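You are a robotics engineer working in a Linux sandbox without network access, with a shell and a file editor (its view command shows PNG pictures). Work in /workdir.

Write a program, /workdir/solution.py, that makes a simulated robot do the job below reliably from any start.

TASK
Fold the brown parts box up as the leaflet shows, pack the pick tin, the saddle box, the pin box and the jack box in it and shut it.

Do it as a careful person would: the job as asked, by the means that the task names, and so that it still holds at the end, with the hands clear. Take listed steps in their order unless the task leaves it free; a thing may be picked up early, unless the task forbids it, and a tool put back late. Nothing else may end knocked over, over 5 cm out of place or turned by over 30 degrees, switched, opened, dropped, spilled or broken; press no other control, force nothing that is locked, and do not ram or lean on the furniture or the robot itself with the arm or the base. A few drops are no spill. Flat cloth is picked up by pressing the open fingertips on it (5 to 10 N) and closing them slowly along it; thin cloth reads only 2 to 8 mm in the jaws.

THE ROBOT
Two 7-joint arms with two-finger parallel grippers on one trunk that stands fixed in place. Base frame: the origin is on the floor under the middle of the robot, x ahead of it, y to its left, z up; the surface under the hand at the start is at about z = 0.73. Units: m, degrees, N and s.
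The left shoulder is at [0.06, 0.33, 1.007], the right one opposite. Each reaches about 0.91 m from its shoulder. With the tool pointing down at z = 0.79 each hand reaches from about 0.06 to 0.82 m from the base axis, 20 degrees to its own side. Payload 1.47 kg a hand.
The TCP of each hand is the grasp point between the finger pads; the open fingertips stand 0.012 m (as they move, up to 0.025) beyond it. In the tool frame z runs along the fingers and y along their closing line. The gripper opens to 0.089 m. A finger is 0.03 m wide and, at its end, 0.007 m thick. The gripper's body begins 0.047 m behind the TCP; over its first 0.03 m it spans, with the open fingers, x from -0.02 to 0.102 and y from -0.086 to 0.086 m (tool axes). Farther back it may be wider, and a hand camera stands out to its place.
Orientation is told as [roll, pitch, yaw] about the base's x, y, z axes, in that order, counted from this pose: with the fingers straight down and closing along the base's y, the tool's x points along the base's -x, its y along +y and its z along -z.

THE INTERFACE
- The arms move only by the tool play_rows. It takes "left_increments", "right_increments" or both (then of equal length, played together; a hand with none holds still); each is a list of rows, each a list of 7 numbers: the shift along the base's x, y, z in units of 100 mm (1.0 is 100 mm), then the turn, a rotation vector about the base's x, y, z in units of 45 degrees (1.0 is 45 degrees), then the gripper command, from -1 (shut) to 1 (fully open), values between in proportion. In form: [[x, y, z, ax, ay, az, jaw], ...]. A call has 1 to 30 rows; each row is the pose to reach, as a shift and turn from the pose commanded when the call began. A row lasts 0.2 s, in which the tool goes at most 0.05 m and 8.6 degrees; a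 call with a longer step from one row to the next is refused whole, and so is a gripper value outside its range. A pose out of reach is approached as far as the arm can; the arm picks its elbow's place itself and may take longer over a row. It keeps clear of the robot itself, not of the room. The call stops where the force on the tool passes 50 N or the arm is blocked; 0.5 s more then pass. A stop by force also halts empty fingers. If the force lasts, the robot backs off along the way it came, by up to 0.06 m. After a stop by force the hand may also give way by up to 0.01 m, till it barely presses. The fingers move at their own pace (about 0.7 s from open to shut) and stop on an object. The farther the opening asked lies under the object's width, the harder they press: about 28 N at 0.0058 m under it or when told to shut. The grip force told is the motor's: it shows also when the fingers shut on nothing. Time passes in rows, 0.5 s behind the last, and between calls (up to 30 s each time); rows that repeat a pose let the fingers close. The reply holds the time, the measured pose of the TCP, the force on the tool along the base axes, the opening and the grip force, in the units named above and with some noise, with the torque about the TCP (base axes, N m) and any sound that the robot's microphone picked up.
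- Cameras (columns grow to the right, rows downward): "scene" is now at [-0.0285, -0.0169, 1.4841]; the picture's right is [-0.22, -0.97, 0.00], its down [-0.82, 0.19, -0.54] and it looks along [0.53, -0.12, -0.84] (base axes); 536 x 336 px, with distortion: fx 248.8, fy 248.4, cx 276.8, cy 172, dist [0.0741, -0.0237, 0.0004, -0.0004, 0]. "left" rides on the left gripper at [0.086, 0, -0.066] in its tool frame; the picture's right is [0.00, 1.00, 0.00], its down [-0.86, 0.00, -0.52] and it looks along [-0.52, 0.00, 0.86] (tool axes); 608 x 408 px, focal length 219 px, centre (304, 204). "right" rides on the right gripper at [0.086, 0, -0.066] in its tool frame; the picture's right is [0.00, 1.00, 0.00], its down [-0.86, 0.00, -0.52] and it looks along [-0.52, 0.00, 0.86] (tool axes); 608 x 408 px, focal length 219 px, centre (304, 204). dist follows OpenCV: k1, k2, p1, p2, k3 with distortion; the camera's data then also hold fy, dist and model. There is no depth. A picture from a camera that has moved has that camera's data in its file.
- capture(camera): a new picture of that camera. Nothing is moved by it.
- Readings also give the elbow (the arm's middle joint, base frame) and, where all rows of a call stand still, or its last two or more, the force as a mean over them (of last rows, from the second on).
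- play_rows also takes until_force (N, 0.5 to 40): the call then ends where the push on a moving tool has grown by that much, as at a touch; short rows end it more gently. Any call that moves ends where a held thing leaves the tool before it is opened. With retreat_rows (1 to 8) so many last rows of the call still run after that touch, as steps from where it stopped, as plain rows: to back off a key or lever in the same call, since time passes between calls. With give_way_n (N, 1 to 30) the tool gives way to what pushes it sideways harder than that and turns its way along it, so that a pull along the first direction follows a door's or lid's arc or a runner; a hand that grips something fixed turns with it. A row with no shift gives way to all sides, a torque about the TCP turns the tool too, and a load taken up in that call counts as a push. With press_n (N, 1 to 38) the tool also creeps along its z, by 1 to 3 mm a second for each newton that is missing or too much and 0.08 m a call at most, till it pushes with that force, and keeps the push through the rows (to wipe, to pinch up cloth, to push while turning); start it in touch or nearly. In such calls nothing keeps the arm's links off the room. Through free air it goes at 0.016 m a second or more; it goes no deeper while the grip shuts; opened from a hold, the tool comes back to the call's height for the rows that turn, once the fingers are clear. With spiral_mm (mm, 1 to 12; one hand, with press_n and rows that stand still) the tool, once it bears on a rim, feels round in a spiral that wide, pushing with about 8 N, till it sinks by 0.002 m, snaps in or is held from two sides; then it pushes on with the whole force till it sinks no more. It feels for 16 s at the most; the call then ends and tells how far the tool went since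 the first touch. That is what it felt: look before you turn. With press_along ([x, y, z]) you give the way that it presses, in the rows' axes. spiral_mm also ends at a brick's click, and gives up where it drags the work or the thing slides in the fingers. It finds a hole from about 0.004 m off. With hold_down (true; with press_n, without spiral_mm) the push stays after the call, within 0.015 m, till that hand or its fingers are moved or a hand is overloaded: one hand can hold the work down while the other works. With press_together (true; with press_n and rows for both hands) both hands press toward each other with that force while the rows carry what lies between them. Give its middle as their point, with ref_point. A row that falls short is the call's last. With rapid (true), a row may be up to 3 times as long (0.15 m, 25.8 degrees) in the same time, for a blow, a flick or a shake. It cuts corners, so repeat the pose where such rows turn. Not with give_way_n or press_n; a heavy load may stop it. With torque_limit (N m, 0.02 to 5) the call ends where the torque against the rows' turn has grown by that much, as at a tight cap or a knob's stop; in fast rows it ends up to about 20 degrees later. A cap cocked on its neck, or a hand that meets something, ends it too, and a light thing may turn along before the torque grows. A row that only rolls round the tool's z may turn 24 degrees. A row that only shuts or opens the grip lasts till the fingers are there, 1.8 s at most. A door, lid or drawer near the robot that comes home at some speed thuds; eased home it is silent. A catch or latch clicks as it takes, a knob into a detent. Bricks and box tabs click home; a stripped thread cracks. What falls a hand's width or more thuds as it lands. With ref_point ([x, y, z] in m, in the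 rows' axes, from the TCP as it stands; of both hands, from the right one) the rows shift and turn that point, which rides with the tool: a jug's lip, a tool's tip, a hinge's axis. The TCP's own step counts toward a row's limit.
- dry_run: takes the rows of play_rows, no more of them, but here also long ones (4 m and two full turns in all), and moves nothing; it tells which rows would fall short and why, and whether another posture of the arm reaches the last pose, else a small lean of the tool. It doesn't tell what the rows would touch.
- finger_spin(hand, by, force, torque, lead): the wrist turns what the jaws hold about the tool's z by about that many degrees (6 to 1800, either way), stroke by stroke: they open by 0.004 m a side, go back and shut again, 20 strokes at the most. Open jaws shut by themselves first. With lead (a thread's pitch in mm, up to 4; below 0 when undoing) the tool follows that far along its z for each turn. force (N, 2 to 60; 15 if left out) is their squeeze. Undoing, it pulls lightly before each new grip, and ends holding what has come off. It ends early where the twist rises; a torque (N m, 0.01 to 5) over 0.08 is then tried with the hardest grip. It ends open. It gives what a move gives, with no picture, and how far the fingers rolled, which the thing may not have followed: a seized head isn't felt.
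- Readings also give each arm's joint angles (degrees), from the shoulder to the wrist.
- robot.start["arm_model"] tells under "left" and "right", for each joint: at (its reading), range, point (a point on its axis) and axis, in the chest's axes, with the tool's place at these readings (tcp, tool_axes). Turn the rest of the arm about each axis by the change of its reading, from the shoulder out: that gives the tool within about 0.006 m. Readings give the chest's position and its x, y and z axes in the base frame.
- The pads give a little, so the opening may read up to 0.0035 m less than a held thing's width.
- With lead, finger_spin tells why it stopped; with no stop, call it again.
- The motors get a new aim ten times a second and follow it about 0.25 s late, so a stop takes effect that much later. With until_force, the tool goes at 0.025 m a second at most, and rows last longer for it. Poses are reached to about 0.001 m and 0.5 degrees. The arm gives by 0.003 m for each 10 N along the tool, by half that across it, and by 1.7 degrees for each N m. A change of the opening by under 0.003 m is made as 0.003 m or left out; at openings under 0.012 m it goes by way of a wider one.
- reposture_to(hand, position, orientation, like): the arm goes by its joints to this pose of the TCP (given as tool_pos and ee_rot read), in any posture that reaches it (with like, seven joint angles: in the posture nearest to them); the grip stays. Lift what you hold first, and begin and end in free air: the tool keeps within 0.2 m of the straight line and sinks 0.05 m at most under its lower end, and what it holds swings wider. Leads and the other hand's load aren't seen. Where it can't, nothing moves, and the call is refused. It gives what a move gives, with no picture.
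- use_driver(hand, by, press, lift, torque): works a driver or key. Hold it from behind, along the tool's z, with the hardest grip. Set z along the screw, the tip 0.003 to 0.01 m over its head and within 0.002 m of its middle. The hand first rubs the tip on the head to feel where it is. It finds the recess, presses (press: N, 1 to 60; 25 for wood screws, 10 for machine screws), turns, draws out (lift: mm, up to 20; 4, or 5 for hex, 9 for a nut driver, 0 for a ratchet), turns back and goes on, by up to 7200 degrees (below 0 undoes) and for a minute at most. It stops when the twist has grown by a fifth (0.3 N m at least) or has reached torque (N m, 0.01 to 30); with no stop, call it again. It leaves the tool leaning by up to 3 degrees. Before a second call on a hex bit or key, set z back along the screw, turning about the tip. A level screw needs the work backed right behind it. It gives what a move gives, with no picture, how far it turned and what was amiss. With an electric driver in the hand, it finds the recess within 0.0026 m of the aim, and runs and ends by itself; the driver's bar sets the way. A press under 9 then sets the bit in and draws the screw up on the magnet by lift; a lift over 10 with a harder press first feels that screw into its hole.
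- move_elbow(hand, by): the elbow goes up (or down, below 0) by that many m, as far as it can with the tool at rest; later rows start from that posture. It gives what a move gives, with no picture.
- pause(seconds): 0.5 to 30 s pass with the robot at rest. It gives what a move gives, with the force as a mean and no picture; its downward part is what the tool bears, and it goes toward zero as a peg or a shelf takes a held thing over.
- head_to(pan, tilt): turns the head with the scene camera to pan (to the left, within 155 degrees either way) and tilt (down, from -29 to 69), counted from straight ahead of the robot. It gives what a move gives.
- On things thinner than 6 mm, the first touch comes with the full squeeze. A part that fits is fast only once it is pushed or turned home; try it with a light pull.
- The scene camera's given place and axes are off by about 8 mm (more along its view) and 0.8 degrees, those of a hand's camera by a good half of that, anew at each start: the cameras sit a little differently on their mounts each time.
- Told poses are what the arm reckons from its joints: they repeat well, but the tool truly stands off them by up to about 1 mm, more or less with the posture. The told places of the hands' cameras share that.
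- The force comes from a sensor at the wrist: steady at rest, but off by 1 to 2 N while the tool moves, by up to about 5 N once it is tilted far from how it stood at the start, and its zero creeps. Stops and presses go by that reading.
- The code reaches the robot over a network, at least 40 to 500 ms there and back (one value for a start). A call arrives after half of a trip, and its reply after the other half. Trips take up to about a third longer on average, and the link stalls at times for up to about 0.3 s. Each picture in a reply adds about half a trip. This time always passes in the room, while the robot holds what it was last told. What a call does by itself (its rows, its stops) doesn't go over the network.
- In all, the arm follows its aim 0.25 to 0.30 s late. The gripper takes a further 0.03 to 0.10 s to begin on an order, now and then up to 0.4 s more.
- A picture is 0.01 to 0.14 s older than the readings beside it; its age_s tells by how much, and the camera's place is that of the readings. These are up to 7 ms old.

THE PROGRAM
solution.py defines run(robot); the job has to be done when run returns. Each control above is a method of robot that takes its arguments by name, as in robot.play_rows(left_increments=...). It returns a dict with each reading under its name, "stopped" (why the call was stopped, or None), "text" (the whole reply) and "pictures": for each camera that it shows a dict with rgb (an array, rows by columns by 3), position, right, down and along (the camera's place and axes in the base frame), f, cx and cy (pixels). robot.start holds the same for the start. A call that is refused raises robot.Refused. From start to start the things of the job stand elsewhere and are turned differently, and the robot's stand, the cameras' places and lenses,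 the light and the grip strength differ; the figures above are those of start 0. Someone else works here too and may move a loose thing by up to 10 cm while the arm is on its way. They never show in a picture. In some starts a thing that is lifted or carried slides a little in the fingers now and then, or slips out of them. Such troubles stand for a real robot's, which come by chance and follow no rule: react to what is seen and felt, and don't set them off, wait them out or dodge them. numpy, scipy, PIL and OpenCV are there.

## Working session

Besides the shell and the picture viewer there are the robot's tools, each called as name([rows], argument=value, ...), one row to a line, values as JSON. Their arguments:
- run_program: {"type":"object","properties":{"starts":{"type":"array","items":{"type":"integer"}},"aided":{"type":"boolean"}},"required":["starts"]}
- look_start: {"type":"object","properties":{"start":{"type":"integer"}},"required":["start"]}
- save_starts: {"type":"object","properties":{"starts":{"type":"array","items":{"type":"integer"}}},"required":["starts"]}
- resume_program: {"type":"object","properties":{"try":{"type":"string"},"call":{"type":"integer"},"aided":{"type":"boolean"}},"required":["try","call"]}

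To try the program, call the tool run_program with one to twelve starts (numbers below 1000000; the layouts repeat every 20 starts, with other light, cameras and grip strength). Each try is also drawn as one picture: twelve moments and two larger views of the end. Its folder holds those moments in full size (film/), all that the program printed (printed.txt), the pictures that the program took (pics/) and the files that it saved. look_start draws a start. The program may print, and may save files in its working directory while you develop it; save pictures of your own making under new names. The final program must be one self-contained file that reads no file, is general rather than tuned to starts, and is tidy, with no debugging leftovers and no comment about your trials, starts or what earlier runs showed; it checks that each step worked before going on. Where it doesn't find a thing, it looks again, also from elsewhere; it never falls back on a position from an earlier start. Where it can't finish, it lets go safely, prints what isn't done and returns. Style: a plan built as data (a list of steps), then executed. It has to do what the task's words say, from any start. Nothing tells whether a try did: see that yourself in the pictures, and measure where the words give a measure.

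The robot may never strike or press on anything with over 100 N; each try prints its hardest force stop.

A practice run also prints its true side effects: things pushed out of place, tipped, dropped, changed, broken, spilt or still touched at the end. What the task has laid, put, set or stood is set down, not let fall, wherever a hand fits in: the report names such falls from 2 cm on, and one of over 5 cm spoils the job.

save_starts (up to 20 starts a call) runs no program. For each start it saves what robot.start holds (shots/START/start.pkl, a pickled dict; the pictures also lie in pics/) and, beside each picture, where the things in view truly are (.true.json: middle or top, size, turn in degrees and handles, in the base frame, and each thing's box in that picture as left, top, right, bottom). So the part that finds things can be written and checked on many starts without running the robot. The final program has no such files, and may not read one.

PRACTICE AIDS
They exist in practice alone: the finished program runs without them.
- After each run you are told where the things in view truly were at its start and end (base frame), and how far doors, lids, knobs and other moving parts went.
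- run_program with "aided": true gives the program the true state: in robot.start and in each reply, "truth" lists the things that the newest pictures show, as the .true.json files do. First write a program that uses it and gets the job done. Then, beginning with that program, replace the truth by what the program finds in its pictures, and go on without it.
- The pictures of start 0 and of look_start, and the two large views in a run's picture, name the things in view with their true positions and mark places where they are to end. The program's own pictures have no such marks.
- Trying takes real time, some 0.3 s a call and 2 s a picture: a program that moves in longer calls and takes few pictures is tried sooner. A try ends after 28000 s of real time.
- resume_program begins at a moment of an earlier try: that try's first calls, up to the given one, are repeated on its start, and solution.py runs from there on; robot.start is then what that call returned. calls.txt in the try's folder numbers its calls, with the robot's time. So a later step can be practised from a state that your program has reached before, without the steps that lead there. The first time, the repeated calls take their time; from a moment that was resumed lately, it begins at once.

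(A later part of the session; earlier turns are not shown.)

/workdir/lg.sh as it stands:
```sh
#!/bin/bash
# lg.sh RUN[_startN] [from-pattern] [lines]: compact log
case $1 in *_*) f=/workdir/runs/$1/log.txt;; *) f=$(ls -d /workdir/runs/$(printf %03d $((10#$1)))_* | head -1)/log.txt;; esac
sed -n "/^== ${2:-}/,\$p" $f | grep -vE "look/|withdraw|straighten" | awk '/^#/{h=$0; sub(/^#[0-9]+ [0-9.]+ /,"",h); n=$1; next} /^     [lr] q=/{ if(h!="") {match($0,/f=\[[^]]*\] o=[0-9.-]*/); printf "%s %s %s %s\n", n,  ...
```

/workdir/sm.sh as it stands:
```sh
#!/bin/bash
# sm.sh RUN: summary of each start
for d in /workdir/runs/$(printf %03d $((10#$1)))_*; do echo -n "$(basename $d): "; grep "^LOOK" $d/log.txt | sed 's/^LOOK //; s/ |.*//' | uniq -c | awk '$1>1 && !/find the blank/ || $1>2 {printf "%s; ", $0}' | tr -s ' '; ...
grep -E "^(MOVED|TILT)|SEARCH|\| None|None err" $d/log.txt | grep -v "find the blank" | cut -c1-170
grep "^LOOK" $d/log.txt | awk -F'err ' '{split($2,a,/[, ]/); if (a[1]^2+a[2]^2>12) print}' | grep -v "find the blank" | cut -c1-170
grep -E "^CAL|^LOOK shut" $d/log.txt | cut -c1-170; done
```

run_program(starts=[60,61,62,63,65,66], aided=true)

```text
start 60: the program ran to its end; ended at 984 s after 509 calls; force stops 0; side effects: none; picture: runs/089_start60/film.png
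truly, at the start (base frame, m): brown parts box middle [0.424, 0.0, 0.731], turned -104.0 degrees; pick tin middle [0.458, -0.197, 0.738], turned 12.0 degrees; brown parts box inside top [0.425, -0.001, 0.733], turned -104.0 degrees; saddle box middle [0.362, -0.173, 0.738], turned 10.0 degrees; pin box middle [0.55, -0.21, 0.738], turned -13.0 degrees; jack box middle [0.416, -0.293, 0.739], turned -17.0 degrees; thumb nut middle [0.508, -0.572, 0.896], turned -90.0 degrees; thumb nut middle [0.564, -0.572, 0.896], turned -90.0 degrees; brown parts box front wall middle [0.332, 0.022, 0.731], turned to -0.0 degrees (shut 90.0, open 0.0); brown parts box wall top middle [0.305, 0.029, 0.731], turned to -0.0 degrees (shut 90.0, open 0.0); brown parts box left side middle [0.45, 0.108, 0.731], turned to 0.0 degrees (shut 90.0, open 0.0); brown parts box left front ear middle [0.358, 0.13, 0.731], turned to -0.0 degrees (shut 90.0, open 0.0); brown parts box inner wall middle [0.279, 0.035, 0.731], turned to -0.0 degrees (shut 90.0, open 0.0); brown parts box back wall middle [0.515, -0.022, 0.731], turned to -0.0 degrees (shut 90.0, open 0.0); brown parts box right side middle [0.397, -0.108, 0.731], turned to 0.0 degrees (shut 90.0, open 0.0); brown parts box right front ear middle [0.305, -0.085, 0.731], turned to -0.0 degrees (shut 90.0, open 0.0)
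truly, at the end (base frame, m): folded teal t-shirt middle [0.533, 0.533, 0.761], turned -89.0 degrees; brown parts box wall top middle [0.442, -0.101, 0.781], turned to 88.3 degrees (shut 90.0, open 0.0); folded teal t-shirt middle [0.536, 0.537, 0.74], turned -91.0 degrees; brown parts box front wall middle [0.442, -0.104, 0.756], turned to 89.4 degrees (shut 90.0, open 0.0); brown parts box inner wall middle [0.442, -0.097, 0.757], turned to 90.8 degrees (shut 90.0, open 0.0); brown parts box lid flap middle [0.442, -0.092, 0.759], turned to 86.4 degrees (shut 90.0, open 0.0); thumb nut middle [0.508, -0.572, 0.896], turned -90.0 degrees; thumb nut middle [0.564, -0.572, 0.896], turned -90.0 degrees; brown parts box lid middle [0.443, -0.027, 0.78], turned to 93.2 degrees (shut 90.0, open 0.0); brown parts box right lid wing middle [0.525, -0.031, 0.761], turned to 87.8 degrees (shut 90.0, open 0.0); brown parts box right side middle [0.529, -0.036, 0.756], turned to 89.6 degrees (shut 90.0, open 0.0); slide stand middle [0.293, 0.55, 0.759], turned -90.0 degrees; brown parts box left lid wing middle [0.36, -0.029, 0.761], turned to 87.8 degrees (shut 90.0, open 0.0); brown parts box left side middle [0.356, -0.033, 0.756], turned to 89.7 degrees (shut 90.0, open 0.0); guitar slide middle [0.466, 0.695, 0.76], turned -90.0 degrees; brown parts box back wall middle [0.443, 0.036, 0.756], turned to 87.4 degrees (shut 90.0, open 0.0)
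truly, parts that move: brown parts box front wall turns from 90 (shut) to 0 (open) degrees: -0 at the start, -0 to 90.5 on the way, 89.4 at the end; brown parts box wall top turns from 90 (shut) to 0 (open) degrees: -0 at the start, -0 to 90.6 on the way, 88.3 at the end; brown parts box left side turns from 90 (shut) to 0 (open) degrees: 0 at the start, 0 to 148.7 on the way, 89.7 at the end; brown parts box left front ear turns from 90 (shut) to 0 (open) degrees: -0 at the start, -28.6 to 138.6 on the way, 89.6 at the end; brown parts box inner wall turns from 90 (shut) to 0 (open) degrees: -0 at the start, -1.9 to 113.1 on the way, 90.8 at the end; brown parts box back wall turns from 90 (shut) to 0 (open) degrees: -0 at the start, -0.2 to 90.8 on the way, 87.4 at the end; brown parts box right side turns from 90 (shut) to 0 (open) degrees: 0 at the start, 0 to 149.1 on the way, 89.6 at the end; brown parts box right front ear turns from 90 (shut) to 0 (open) degrees: -0 at the start, -30.2 to 135 on the way, 89.6 at the end
The box is folded, packed and shut.
sim 984 calls 509

start 61: the program ran to its end; ended at 1167 s after 523 calls; force stops 0; side effects: none; picture: runs/089_start61/film.png
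truly, at the start (base frame, m): brown parts box middle [0.481, 0.037, 0.732], turned -60.0 degrees; pick tin middle [0.571, -0.25, 0.738], turned -93.0 degrees; brown parts box inside top [0.483, 0.038, 0.733], turned -60.0 degrees; saddle box middle [0.619, -0.321, 0.738], turned -168.0 degrees; pin box middle [0.548, -0.131, 0.738], turned 57.0 degrees; jack box middle [0.715, -0.15, 0.739], turned 170.0 degrees; brown parts box left side middle [0.425, 0.133, 0.732], turned to -0.0 degrees (shut 90.0, open 0.0); brown parts box front wall middle [0.4, -0.01, 0.732], turned to -0.0 degrees (shut 90.0, open 0.0); brown parts box back wall middle [0.562, 0.084, 0.732], turned to -0.1 degrees (shut 90.0, open 0.0); brown parts box left back ear middle [0.506, 0.18, 0.732], turned to -0.0 degrees (shut 90.0, open 0.0); brown parts box left front ear middle [0.343, 0.085, 0.732], turned to -0.0 degrees (shut 90.0, open 0.0); brown parts box wall top middle [0.376, -0.025, 0.732], turned to 0.0 degrees (shut 90.0, open 0.0); brown parts box inner wall middle [0.353, -0.038, 0.732], turned to 0.0 degrees (shut 90.0, open 0.0); brown parts box right side middle [0.538, -0.059, 0.732], turned to -0.0 degrees (shut 90.0, open 0.0); brown parts box right back ear middle [0.618, -0.012, 0.732], turned to -0.0 degrees (shut 90.0, open 0.0); brown parts box right front ear middle [0.456, -0.107, 0.732], turned to -0.0 degrees (shut 90.0, open 0.0)
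truly, at the end (base frame, m): folded teal t-shirt middle [0.633, 0.483, 0.761], turned -89.0 degrees; brown parts box wall top middle [0.445, -0.103, 0.781], turned to 87.9 degrees (shut 90.0, open 0.0); folded teal t-shirt middle [0.636, 0.487, 0.74], turned -91.0 degrees; slide stand middle [0.393, 0.5, 0.759], turned -90.0 degrees; brown parts box front wall middle [0.445, -0.107, 0.756], turned to 89.4 degrees (shut 90.0, open 0.0); brown parts box inner wall middle [0.445, -0.099, 0.757], turned to 91.2 degrees (shut 90.0, open 0.0); brown parts box lid flap middle [0.446, -0.095, 0.758], turned to 86.2 degrees (shut 90.0, open 0.0); brown parts box lid middle [0.446, -0.03, 0.779], turned to 93.5 degrees (shut 90.0, open 0.0); brown parts box right side middle [0.532, -0.038, 0.756], turned to 89.6 degrees (shut 90.0, open 0.0); brown parts box right lid wing middle [0.528, -0.033, 0.761], turned to 87.8 degrees (shut 90.0, open 0.0); brass slide middle [0.509, 0.645, 0.76], turned -90.0 degrees; guitar slide middle [0.566, 0.645, 0.76], turned -90.0 degrees; guitar slide middle [0.452, 0.645, 0.76], turned -90.0 degrees; thumb nut middle [0.608, -0.622, 0.896], turned -90.0 degrees; brown parts box left lid wing middle [0.364, -0.032, 0.761], turned to 92.1 degrees (shut 90.0, open 0.0); brown parts box left side middle [0.359, -0.037, 0.756], turned to 90.0 degrees (shut 90.0, open 0.0)
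truly, parts that move: brown parts box left side turns from 90 (shut) to 0 (open) degrees: -0 at the start, -0 to 148.4 on the way, 90 at the end; brown parts box front wall turns from 90 (shut) to 0 (open) degrees: -0 at the start, -0 to 90.5 on the way, 89.4 at the end; brown parts box back wall turns from 90 (shut) to 0 (open) degrees: -0.1 at the start, -0.2 to 90.8 on the way, 87.5 at the end; brown parts box left back ear turns from 90 (shut) to 0 (open) degrees: -0 at the start, -28.3 to 149.9 on the way, 89.4 at the end; brown parts box left front ear turns from 90 (shut) to 0 (open) degrees: -0 at the start, -27.9 to 137.1 on the way, 89.6 at the end; brown parts box wall top turns from 90 (shut) to 0 (open) degrees: 0 at the start, 0 to 91.2 on the way, 87.9 at the end; brown parts box inner wall turns from 90 (shut) to 0 (open) degrees: 0 at the start, -1.9 to 110.3 on the way, 91.2 at the end; brown parts box right side turns from 90 (shut) to 0 (open) degrees: -0 at the start, -0 to 149.1 on the way, 89.6 at the end
pack the pick tin: the pick tin is not in the fingers
The box is folded, packed and shut.
sim 1164 calls 523

start 62: the program ran to its end; ended at 1044 s after 505 calls; force stops 0; side effects: none; picture: runs/089_start62/film.png
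truly, at the start (base frame, m): brown parts box middle [0.51, 0.143, 0.732], turned 163.0 degrees; pick tin middle [0.446, -0.224, 0.738], turned -94.0 degrees; brown parts box inside top [0.51, 0.142, 0.733], turned 163.0 degrees; saddle box middle [0.641, -0.04, 0.738], turned -161.0 degrees; pin box middle [0.634, -0.183, 0.738], turned 136.0 degrees; jack box middle [0.531, -0.339, 0.739], turned -15.0 degrees; thumb nut middle [0.608, -0.572, 0.896], turned -90.0 degrees; brown parts box lid flap middle [0.432, -0.111, 0.731], turned to -0.0 degrees (shut 90.0, open 0.0); thumb nut middle [0.664, -0.572, 0.896], turned -90.0 degrees; brown parts box right back ear middle [0.377, 0.087, 0.732], turned to -0.0 degrees (shut 90.0, open 0.0); brown parts box right lid wing middle [0.36, -0.004, 0.731], turned to 0.0 degrees (shut 90.0, open 0.0); brown parts box back wall middle [0.483, 0.054, 0.732], turned to -0.1 degrees (shut 90.0, open 0.0); brown parts box left lid wing middle [0.552, -0.063, 0.731], turned to 0.0 degrees (shut 90.0, open 0.0); brown parts box right side middle [0.404, 0.176, 0.732], turned to -0.0 degrees (shut 90.0, open 0.0); brown parts box lid middle [0.457, -0.031, 0.731], turned to 0.1 degrees (shut 90.0, open 0.0); brown parts box right front ear middle [0.432, 0.267, 0.732], turned to -0.0 degrees (shut 90.0, open 0.0)
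truly, at the end (base frame, m): brown parts box wall top middle [0.441, -0.101, 0.781], turned to 89.9 degrees (shut 90.0, open 0.0); brown parts box front wall middle [0.441, -0.105, 0.756], turned to 89.4 degrees (shut 90.0, open 0.0); folded teal t-shirt middle [0.633, 0.533, 0.761], turned -89.0 degrees; brown parts box inner wall middle [0.441, -0.098, 0.756], turned to 89.3 degrees (shut 90.0, open 0.0); brown parts box lid flap middle [0.441, -0.094, 0.758], turned to 87.3 degrees (shut 90.0, open 0.0); folded teal t-shirt middle [0.636, 0.537, 0.74], turned -91.0 degrees; slide stand middle [0.393, 0.55, 0.759], turned -90.0 degrees; thumb nut middle [0.608, -0.572, 0.896], turned -90.0 degrees; brown parts box lid middle [0.442, -0.029, 0.779], turned to 92.6 degrees (shut 90.0, open 0.0); brown parts box right lid wing middle [0.525, -0.033, 0.761], turned to 87.8 degrees (shut 90.0, open 0.0); brown parts box right side middle [0.529, -0.036, 0.756], turned to 89.4 degrees (shut 90.0, open 0.0); thumb nut middle [0.664, -0.572, 0.896], turned -90.0 degrees; brown parts box left side middle [0.355, -0.035, 0.756], turned to 89.8 degrees (shut 90.0, open 0.0); brass slide middle [0.509, 0.695, 0.76], turned -90.0 degrees; guitar slide middle [0.566, 0.695, 0.76], turned -90.0 degrees; guitar slide middle [0.452, 0.695, 0.76], turned -90.0 degrees
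truly, parts that move: brown parts box lid flap turns from 90 (shut) to 0 (open) degrees: -0 at the start, -0 to 106.9 on the way, 87.3 at the end; brown parts box right back ear turns from 90 (shut) to 0 (open) degrees: -0 at the start, -27.8 to 147.4 on the way, 89.5 at the end; brown parts box right lid wing turns from 90 (shut) to 0 (open) degrees: 0 at the start, 0 to 148.1 on the way, 87.8 at the end; brown parts box back wall turns from 90 (shut) to 0 (open) degrees: -0.1 at the start, -0.2 to 90.7 on the way, 88.6 at the end; brown parts box left lid wing turns from 90 (shut) to 0 (open) degrees: 0 at the start, 0 to 147.2 on the way, 87.9 at the end; brown parts box right side turns from 90 (shut) to 0 (open) degrees: -0 at the start, -0 to 148 on the way, 89.4 at the end; brown parts box lid turns from 90 (shut) to 0 (open) degrees: 0.1 at the start, -0.1 to 92.6 on the way, 92.6 at the end; brown parts box right front ear turns from 90 (shut) to 0 (open) degrees: -0 at the start, -27.6 to 136.3 on the way, 89.6 at the end
pack the pick tin: stopped in row 7 (right hand): the held thing left the tool; the commanded pose is now the measured one
The box is folded, packed and shut.
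sim 1042 calls 505

start 63: the program ran to its end; ended at 1028 s after 517 calls; force stops 0; side effects: none; picture: runs/089_start63/film.png
truly, at the start (base frame, m): brown parts box middle [0.387, 0.218, 0.731], turned -88.0 degrees; pick tin middle [0.485, -0.063, 0.738], turned -58.0 degrees; brown parts box inside top [0.389, 0.218, 0.733], turned -88.0 degrees; saddle box middle [0.35, -0.012, 0.738], turned 65.0 degrees; pin box middle [0.524, 0.032, 0.738], turned -9.0 degrees; jack box middle [0.635, -0.019, 0.739], turned 46.0 degrees; brown parts box back wall middle [0.481, 0.221, 0.731], turned to -0.0 degrees (shut 90.0, open 0.0); brown parts box left back ear middle [0.477, 0.332, 0.731], turned to 0.0 degrees (shut 90.0, open 0.0); brown parts box lid middle [0.57, 0.224, 0.731], turned to -0.0 degrees (shut 90.0, open 0.0); brown parts box left side middle [0.383, 0.329, 0.731], turned to 0.0 degrees (shut 90.0, open 0.0); brown parts box left lid wing middle [0.569, 0.325, 0.731], turned to 0.0 degrees (shut 90.0, open 0.0); brown parts box right back ear middle [0.485, 0.11, 0.731], turned to 0.0 degrees (shut 90.0, open 0.0); brown parts box right side middle [0.392, 0.107, 0.731], turned to 0.0 degrees (shut 90.0, open 0.0); brown parts box right lid wing middle [0.576, 0.124, 0.731], turned to 0.0 degrees (shut 90.0, open 0.0); brown parts box front wall middle [0.294, 0.214, 0.731], turned to -0.0 degrees (shut 90.0, open 0.0); brown parts box lid flap middle [0.654, 0.227, 0.731], turned to 0.0 degrees (shut 90.0, open 0.0)
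truly, at the end (base frame, m): thumb nut middle [0.508, -0.472, 0.896], turned -90.0 degrees; thumb nut middle [0.564, -0.472, 0.896], turned -90.0 degrees; brown parts box wall top middle [0.441, -0.106, 0.781], turned to 90.0 degrees (shut 90.0, open 0.0); brown parts box front wall middle [0.441, -0.109, 0.756], turned to 89.4 degrees (shut 90.0, open 0.0); brown parts box inner wall middle [0.441, -0.102, 0.756], turned to 89.2 degrees (shut 90.0, open 0.0); brown parts box lid flap middle [0.441, -0.097, 0.758], turned to 86.1 degrees (shut 90.0, open 0.0); valve middle [0.536, -0.548, 0.833], turned -90.0 degrees; valve cage middle [0.536, -0.56, 0.855], turned -90.0 degrees; brown parts box lid middle [0.442, -0.032, 0.779], turned to 93.5 degrees (shut 90.0, open 0.0); brown parts box right side middle [0.529, -0.041, 0.756], turned to 89.5 degrees (shut 90.0, open 0.0); brown parts box right lid wing middle [0.525, -0.037, 0.761], turned to 87.8 degrees (shut 90.0, open 0.0); folded teal t-shirt middle [0.533, 0.633, 0.761], turned -89.0 degrees; valve amp middle [0.562, -0.56, 0.814], turned -90.0 degrees; burnt valve middle [0.536, -0.606, 0.833], turned -90.0 degrees; folded teal t-shirt middle [0.536, 0.637, 0.74], turned -91.0 degrees; brown parts box left side middle [0.355, -0.038, 0.756], turned to 89.8 degrees (shut 90.0, open 0.0)
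truly, parts that move: brown parts box back wall turns from 90 (shut) to 0 (open) degrees: -0 at the start, -0.2 to 90.6 on the way, 87.4 at the end; brown parts box left back ear turns from 90 (shut) to 0 (open) degrees: 0 at the start, -34.3 to 150.8 on the way, 89.4 at the end; brown parts box lid turns from 90 (shut) to 0 (open) degrees: -0 at the start, -0.2 to 93.5 on the way, 93.5 at the end; brown parts box left side turns from 90 (shut) to 0 (open) degrees: 0 at the start, 0 to 149.9 on the way, 89.8 at the end; brown parts box left lid wing turns from 90 (shut) to 0 (open) degrees: 0 at the start, 0 to 147.6 on the way, 87.9 at the end; brown parts box right back ear turns from 90 (shut) to 0 (open) degrees: 0 at the start, -30 to 148.3 on the way, 89.4 at the end; brown parts box right side turns from 90 (shut) to 0 (open) degrees: 0 at the start, 0 to 148.9 on the way, 89.5 at the end; brown parts box right lid wing turns from 90 (shut) to 0 (open) degrees: 0 at the start, 0 to 148 on the way, 87.8 at the end
make sure of the tabs: the box has been moved
make sure of the tabs: the box has been moved
The box is folded, packed and shut.
sim 1027 calls 517

start 65: the program ran to its end; ended at 1061 s after 510 calls; force stops 0; side effects: none; picture: runs/089_start65/film.png
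truly, at the start (base frame, m): brown parts box middle [0.533, 0.09, 0.732], turned 129.0 degrees; pick tin middle [0.677, -0.077, 0.738], turned -44.0 degrees; brown parts box inside top [0.532, 0.089, 0.733], turned 129.0 degrees; saddle box middle [0.559, -0.241, 0.738], turned -107.0 degrees; pin box middle [0.424, -0.285, 0.738], turned 132.0 degrees; jack box middle [0.527, -0.152, 0.739], turned -133.0 degrees; brown parts box left lid wing middle [0.452, -0.105, 0.731], turned to 0.0 degrees (shut 90.0, open 0.0); brown parts box lid flap middle [0.326, -0.077, 0.731], turned to -0.0 degrees (shut 90.0, open 0.0); brown parts box lid middle [0.392, -0.025, 0.731], turned to 0.1 degrees (shut 90.0, open 0.0); brown parts box left back ear middle [0.531, -0.055, 0.732], turned to -0.0 degrees (shut 90.0, open 0.0); brown parts box right back ear middle [0.391, 0.118, 0.732], turned to -0.0 degrees (shut 90.0, open 0.0); brown parts box right lid wing middle [0.326, 0.052, 0.731], turned to 0.0 degrees (shut 90.0, open 0.0); brown parts box right side middle [0.464, 0.176, 0.732], turned to -0.0 degrees (shut 90.0, open 0.0); brown parts box back wall middle [0.46, 0.031, 0.732], turned to -0.1 degrees (shut 90.0, open 0.0); brown parts box left side middle [0.603, 0.003, 0.732], turned to -0.0 degrees (shut 90.0, open 0.0); brown parts box right front ear middle [0.537, 0.236, 0.732], turned to -0.0 degrees (shut 90.0, open 0.0)
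truly, at the end (base frame, m): brown parts box wall top middle [0.443, -0.104, 0.781], turned to 88.9 degrees (shut 90.0, open 0.0); folded teal t-shirt middle [0.583, 0.533, 0.761], turned -89.0 degrees; brown parts box front wall middle [0.443, -0.107, 0.756], turned to 89.4 degrees (shut 90.0, open 0.0); brown parts box inner wall middle [0.443, -0.1, 0.756], turned to 90.3 degrees (shut 90.0, open 0.0); brown parts box lid flap middle [0.443, -0.096, 0.759], turned to 86.3 degrees (shut 90.0, open 0.0); folded teal t-shirt middle [0.586, 0.537, 0.74], turned -91.0 degrees; thumb nut middle [0.558, -0.572, 0.896], turned -90.0 degrees; thumb nut middle [0.614, -0.572, 0.896], turned -90.0 degrees; brown parts box lid middle [0.444, -0.031, 0.78], turned to 93.4 degrees (shut 90.0, open 0.0); brown parts box right lid wing middle [0.526, -0.034, 0.761], turned to 87.8 degrees (shut 90.0, open 0.0); brown parts box right side middle [0.53, -0.038, 0.756], turned to 89.4 degrees (shut 90.0, open 0.0); slide stand middle [0.343, 0.55, 0.759], turned -90.0 degrees; brown parts box left side middle [0.357, -0.038, 0.756], turned to 90.0 degrees (shut 90.0, open 0.0); guitar slide middle [0.516, 0.695, 0.76], turned -90.0 degrees; brown parts box back wall middle [0.444, 0.032, 0.756], turned to 87.4 degrees (shut 90.0, open 0.0); brass slide middle [0.459, 0.695, 0.76], turned -90.0 degrees
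truly, parts that move: brown parts box left lid wing turns from 90 (shut) to 0 (open) degrees: 0 at the start, 0 to 148.4 on the way, 87.9 at the end; brown parts box lid flap turns from 90 (shut) to 0 (open) degrees: -0 at the start, -0.6 to 107.1 on the way, 86.3 at the end; brown parts box lid turns from 90 (shut) to 0 (open) degrees: 0.1 at the start, -0.3 to 93.4 on the way, 93.4 at the end; brown parts box left back ear turns from 90 (shut) to 0 (open) degrees: -0 at the start, -28 to 150.3 on the way, 89.4 at the end; brown parts box right back ear turns from 90 (shut) to 0 (open) degrees: -0 at the start, -30.3 to 146.5 on the way, 89.4 at the end; brown parts box right lid wing turns from 90 (shut) to 0 (open) degrees: 0 at the start, 0 to 150.4 on the way, 87.8 at the end; brown parts box right side turns from 90 (shut) to 0 (open) degrees: -0 at the start, -0 to 149 on the way, 89.4 at the end; brown parts box back wall turns from 90 (shut) to 0 (open) degrees: -0.1 at the start, -0.1 to 90.6 on the way, 87.4 at the end
pack the jack box: stopped in row 4 (right hand): the held thing left the tool; the commanded pose is now the measured one
The box is folded, packed and shut.
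sim 1060 calls 510

start 66: the program ran to its end; ended at 1124 s after 513 calls; force stops 0; side effects: none; picture: runs/089_start66/film.png
truly, at the start (base frame, m): brown parts box middle [0.489, 0.095, 0.732], turned -36.0 degrees; pick tin middle [0.64, -0.226, 0.738], turned 153.0 degrees; brown parts box inside top [0.49, 0.097, 0.733], turned -36.0 degrees; saddle box middle [0.458, -0.271, 0.738], turned -74.0 degrees; pin box middle [0.318, -0.098, 0.738], turned 40.0 degrees; jack box middle [0.539, -0.227, 0.739], turned 20.0 degrees; brown parts box left side middle [0.399, 0.161, 0.732], turned to -0.0 degrees (shut 90.0, open 0.0); brown parts box front wall middle [0.434, 0.019, 0.732], turned to -0.0 degrees (shut 90.0, open 0.0); brown parts box back wall middle [0.544, 0.171, 0.732], turned to -0.1 degrees (shut 90.0, open 0.0); brown parts box left front ear middle [0.343, 0.084, 0.732], turned to -0.0 degrees (shut 90.0, open 0.0); brown parts box left back ear middle [0.454, 0.236, 0.732], turned to -0.0 degrees (shut 90.0, open 0.0); brown parts box wall top middle [0.417, -0.003, 0.732], turned to 0.0 degrees (shut 90.0, open 0.0); brown parts box inner wall middle [0.401, -0.025, 0.732], turned to 0.0 degrees (shut 90.0, open 0.0); brown parts box right side middle [0.579, 0.03, 0.732], turned to -0.0 degrees (shut 90.0, open 0.0); thumb nut middle [0.508, -0.572, 0.896], turned -90.0 degrees; brown parts box right front ear middle [0.523, -0.047, 0.732], turned to -0.0 degrees (shut 90.0, open 0.0)
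truly, at the end (base frame, m): folded teal t-shirt middle [0.533, 0.533, 0.761], turned -89.0 degrees; brown parts box wall top middle [0.442, -0.102, 0.781], turned to 87.9 degrees (shut 90.0, open 0.0); folded teal t-shirt middle [0.536, 0.537, 0.74], turned -91.0 degrees; brown parts box front wall middle [0.442, -0.106, 0.756], turned to 89.4 degrees (shut 90.0, open 0.0); brown parts box inner wall middle [0.442, -0.098, 0.757], turned to 91.3 degrees (shut 90.0, open 0.0); brown parts box lid flap middle [0.442, -0.094, 0.757], turned to 85.8 degrees (shut 90.0, open 0.0); thumb nut middle [0.508, -0.572, 0.896], turned -90.0 degrees; thumb nut middle [0.564, -0.572, 0.896], turned -90.0 degrees; brown parts box lid middle [0.444, -0.029, 0.779], turned to 93.9 degrees (shut 90.0, open 0.0); brown parts box right side middle [0.53, -0.038, 0.756], turned to 89.6 degrees (shut 90.0, open 0.0); brown parts box right lid wing middle [0.526, -0.033, 0.76], turned to 87.8 degrees (shut 90.0, open 0.0); slide stand middle [0.293, 0.55, 0.759], turned -90.0 degrees; brown parts box left side middle [0.357, -0.034, 0.756], turned to 89.9 degrees (shut 90.0, open 0.0); guitar slide middle [0.466, 0.695, 0.76], turned -90.0 degrees; brown parts box back wall middle [0.445, 0.034, 0.756], turned to 87.5 degrees (shut 90.0, open 0.0); valve middle [0.536, -0.648, 0.833], turned -90.0 degrees
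truly, parts that move: brown parts box left side turns from 90 (shut) to 0 (open) degrees: -0 at the start, -0 to 148.7 on the way, 89.9 at the end; brown parts box front wall turns from 90 (shut) to 0 (open) degrees: -0 at the start, -0 to 90.5 on the way, 89.4 at the end; brown parts box back wall turns from 90 (shut) to 0 (open) degrees: -0.1 at the start, -0.2 to 90.6 on the way, 87.5 at the end; brown parts box left front ear turns from 90 (shut) to 0 (open) degrees: -0 at the start, -28.8 to 137.7 on the way, 89.6 at the end; brown parts box left back ear turns from 90 (shut) to 0 (open) degrees: -0 at the start, -29.4 to 149.5 on the way, 89.4 at the end; brown parts box wall top turns from 90 (shut) to 0 (open) degrees: 0 at the start, 0 to 91.5 on the way, 87.9 at the end; brown parts box inner wall turns from 90 (shut) to 0 (open) degrees: 0 at the start, -2 to 109.6 on the way, 91.3 at the end; brown parts box right side turns from 90 (shut) to 0 (open) degrees: -0 at the start, -0 to 149.7 on the way, 89.6 at the end
The box is folded, packed and shut.
sim 1122 calls 513
```

```bash
cd /workdir && ./sm.sh 89 && cp -r src src_089 && ./lg.sh 089_start63 "make sure" 40
```

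```text
089_start60: 
CAL s0.91  | err 0.1,-0.1,-0.2 
LOOK shut the lid | (441,-35,-1) RBE=82 BW=86 LID=92 FL=88 s0.93 | err -1.1,-0.7,-0.1 FW=89+6 WT=88-28
089_start61:  2 fold the left lid wing; 2 pack the pick tin; 
CAL s0.93  | err 0.1,-0.8,0.2 
LOOK shut the lid | (445,-39,-0) LS=86 BW=87 LID=91 FL=88 s0.93 | err -1.0,-2.2,0.2 WT=88-26
089_start62:  2 pack the pick tin; 
CAL s0.94  | err -0.4,0.6,0.2 
LOOK shut the lid | (441,-36,-0) BW=87 LID=91 FL=88 s0.95 | err -0.8,-0.9,0.1 WT=90-26
089_start63:  3 make sure of the tabs; 
MOVED left
MOVED left
CAL s0.95  | err 0.6,0.0,-0.4 
LOOK shut the lid | (440,-41,-1) LBE=82 RBE=82 FW=92 BW=86 LID=92 FL=88 s0.96 | err -2.0,-1.0,-0.6 WT=90-24
089_start65:  2 pack the jack box; 
CAL s0.99  | err -0.2,0.3,0.3 
LOOK shut the lid | (443,-38,0) LBE=83 RBE=82 BW=86 LID=92 FL=88 s0.90 | err -0.7,-0.3,0.4 WT=89-27
089_start66:  2 fold the left lid wing; 
CAL s0.97  | err 1.0,-0.4,-0.0 
LOOK shut the lid | (443,-37,-1) RBE=81 FW=94 BW=85 LID=92 FL=88 s0.90 | err -0.2,-1.1,0.2 FW=89+5 WT=88-28
== make sure of the tabs (after call 398)
#399 press_tabs_home/approach/go    r f=[0.2, 0.7, -0.1] o=0.0
MOVED left
#401 let_go    r f=[0.3, 0.5, -0.3] o=0.0
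LOOK make sure of the tabs | (447,-33,-1) WT=63 s0.92 | err -1.7,-0.8,-0.5 WT=88-26
#407 press_tabs_home/approach/go    r f=[0.3, 0.8, -0.3] o=0.0
MOVED left
#409 let_go    r f=[0.2, 0.5, -0.2] o=0.0
LOOK make sure of the tabs | (447,-33,-0)  s0.90 | err -1.7,-0.9,-0.5 FW=89+5 WT=88-24
#415 press_tabs_home/approach/go    r f=[0.4, 0.6, 0.1] o=0.0
#417 press_tabs_home/press    r f=[-2.9, 0.0, 14.7] o=0.0
#418 press_tabs_home/press    r f=[-5.4, -0.7, 23.9] o=0.0
#419 press_tabs_home/press    r f=[-1.3, -0.8, 25.5] o=0.0
#420 press_tabs_home/press    r f=[-0.2, 0.5, 26.2] o=0.0
LOOK make sure of the tabs | (442,-36,-1) WT=66 s0.91 | err -1.9,-0.8,0.2 FW=89+5 WT=90-24
== pack the pick tin (after call 427)
#428 pack/pick_up/go    r f=[0.5, 0.6, 0.3] o=76.5
PART pick tin 1 [ 349.7 -348.3   -1. ] err [-1.3 -0.3 -1. ] true [ 351. -348.]
#430 pack/pick_up    r f=[0.4, 0.3, 0.1] o=69.6
#431 pack/pick_up ['until_force']   r f=[0.5, 0.3, 0.1] o=69.6
#432 pack/pick_up    r f=[0.3, 0.4, -0.6] o=56.0
#433 pack/go    r f=[0.2, 0.4, -0.4] o=56.0
#435 pack    r f=[0.6, 0.1, -0.5] o=56.0
#436 pack/put_down    r f=[0.4, 0.4, -0.2] o=56.0
#437 pack/put_down/lower ['until_force']   r f=[0.4, 0.8, -0.3] o=56.0
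#438 pack/put_down    r f=[0.5, 0.5, 0.0] o=62.1
#439 pack/put_down    r f=[0.5, 0.5, -0.1] o=62.1
LOOK pack the pick tin | (441,-36,-1) FW=95 BW=39 s0.90 | err -2.2,-1.0,0.1 FW=89+5 WT=90-24
== pack the saddle box (after call 444)
#445 pack/pick_up/go    r f=[0.4, 0.5, 0.0] o=78.1
PART saddle box 1 [ 439.4 -344.4   90. ] err [-0.6 -0.4  0. ] true [ 440. -344.]
#447 pack/pick_up    r f=[0.4, 0.4, -0.2] o=73.6
#448 pack/pick_up ['until_force']   r f=[0.4, 0.5, 0.2] o=73.6
#449 pack/pick_up    r f=[0.4, 0.6, -0.6] o=57.9
#450 pack/go    r f=[0.5, 0.5, -0.7] o=57.9
#452 pack    r f=[0.6, 0.1, -0.6] o=57.9
#453 pack/put_down    r f=[0.3, 0.4, -0.6] o=57.9
#454 pack/put_down/lower ['until_force']   r f=[0.5, 0.4, -0.6] o=57.9
#455 pack/put_down    r f=[1.6, 0.6, 2.5] o=64.0
#456 pack/put_down    r f=[0.2, 0.3, -0.2] o=64.0
```

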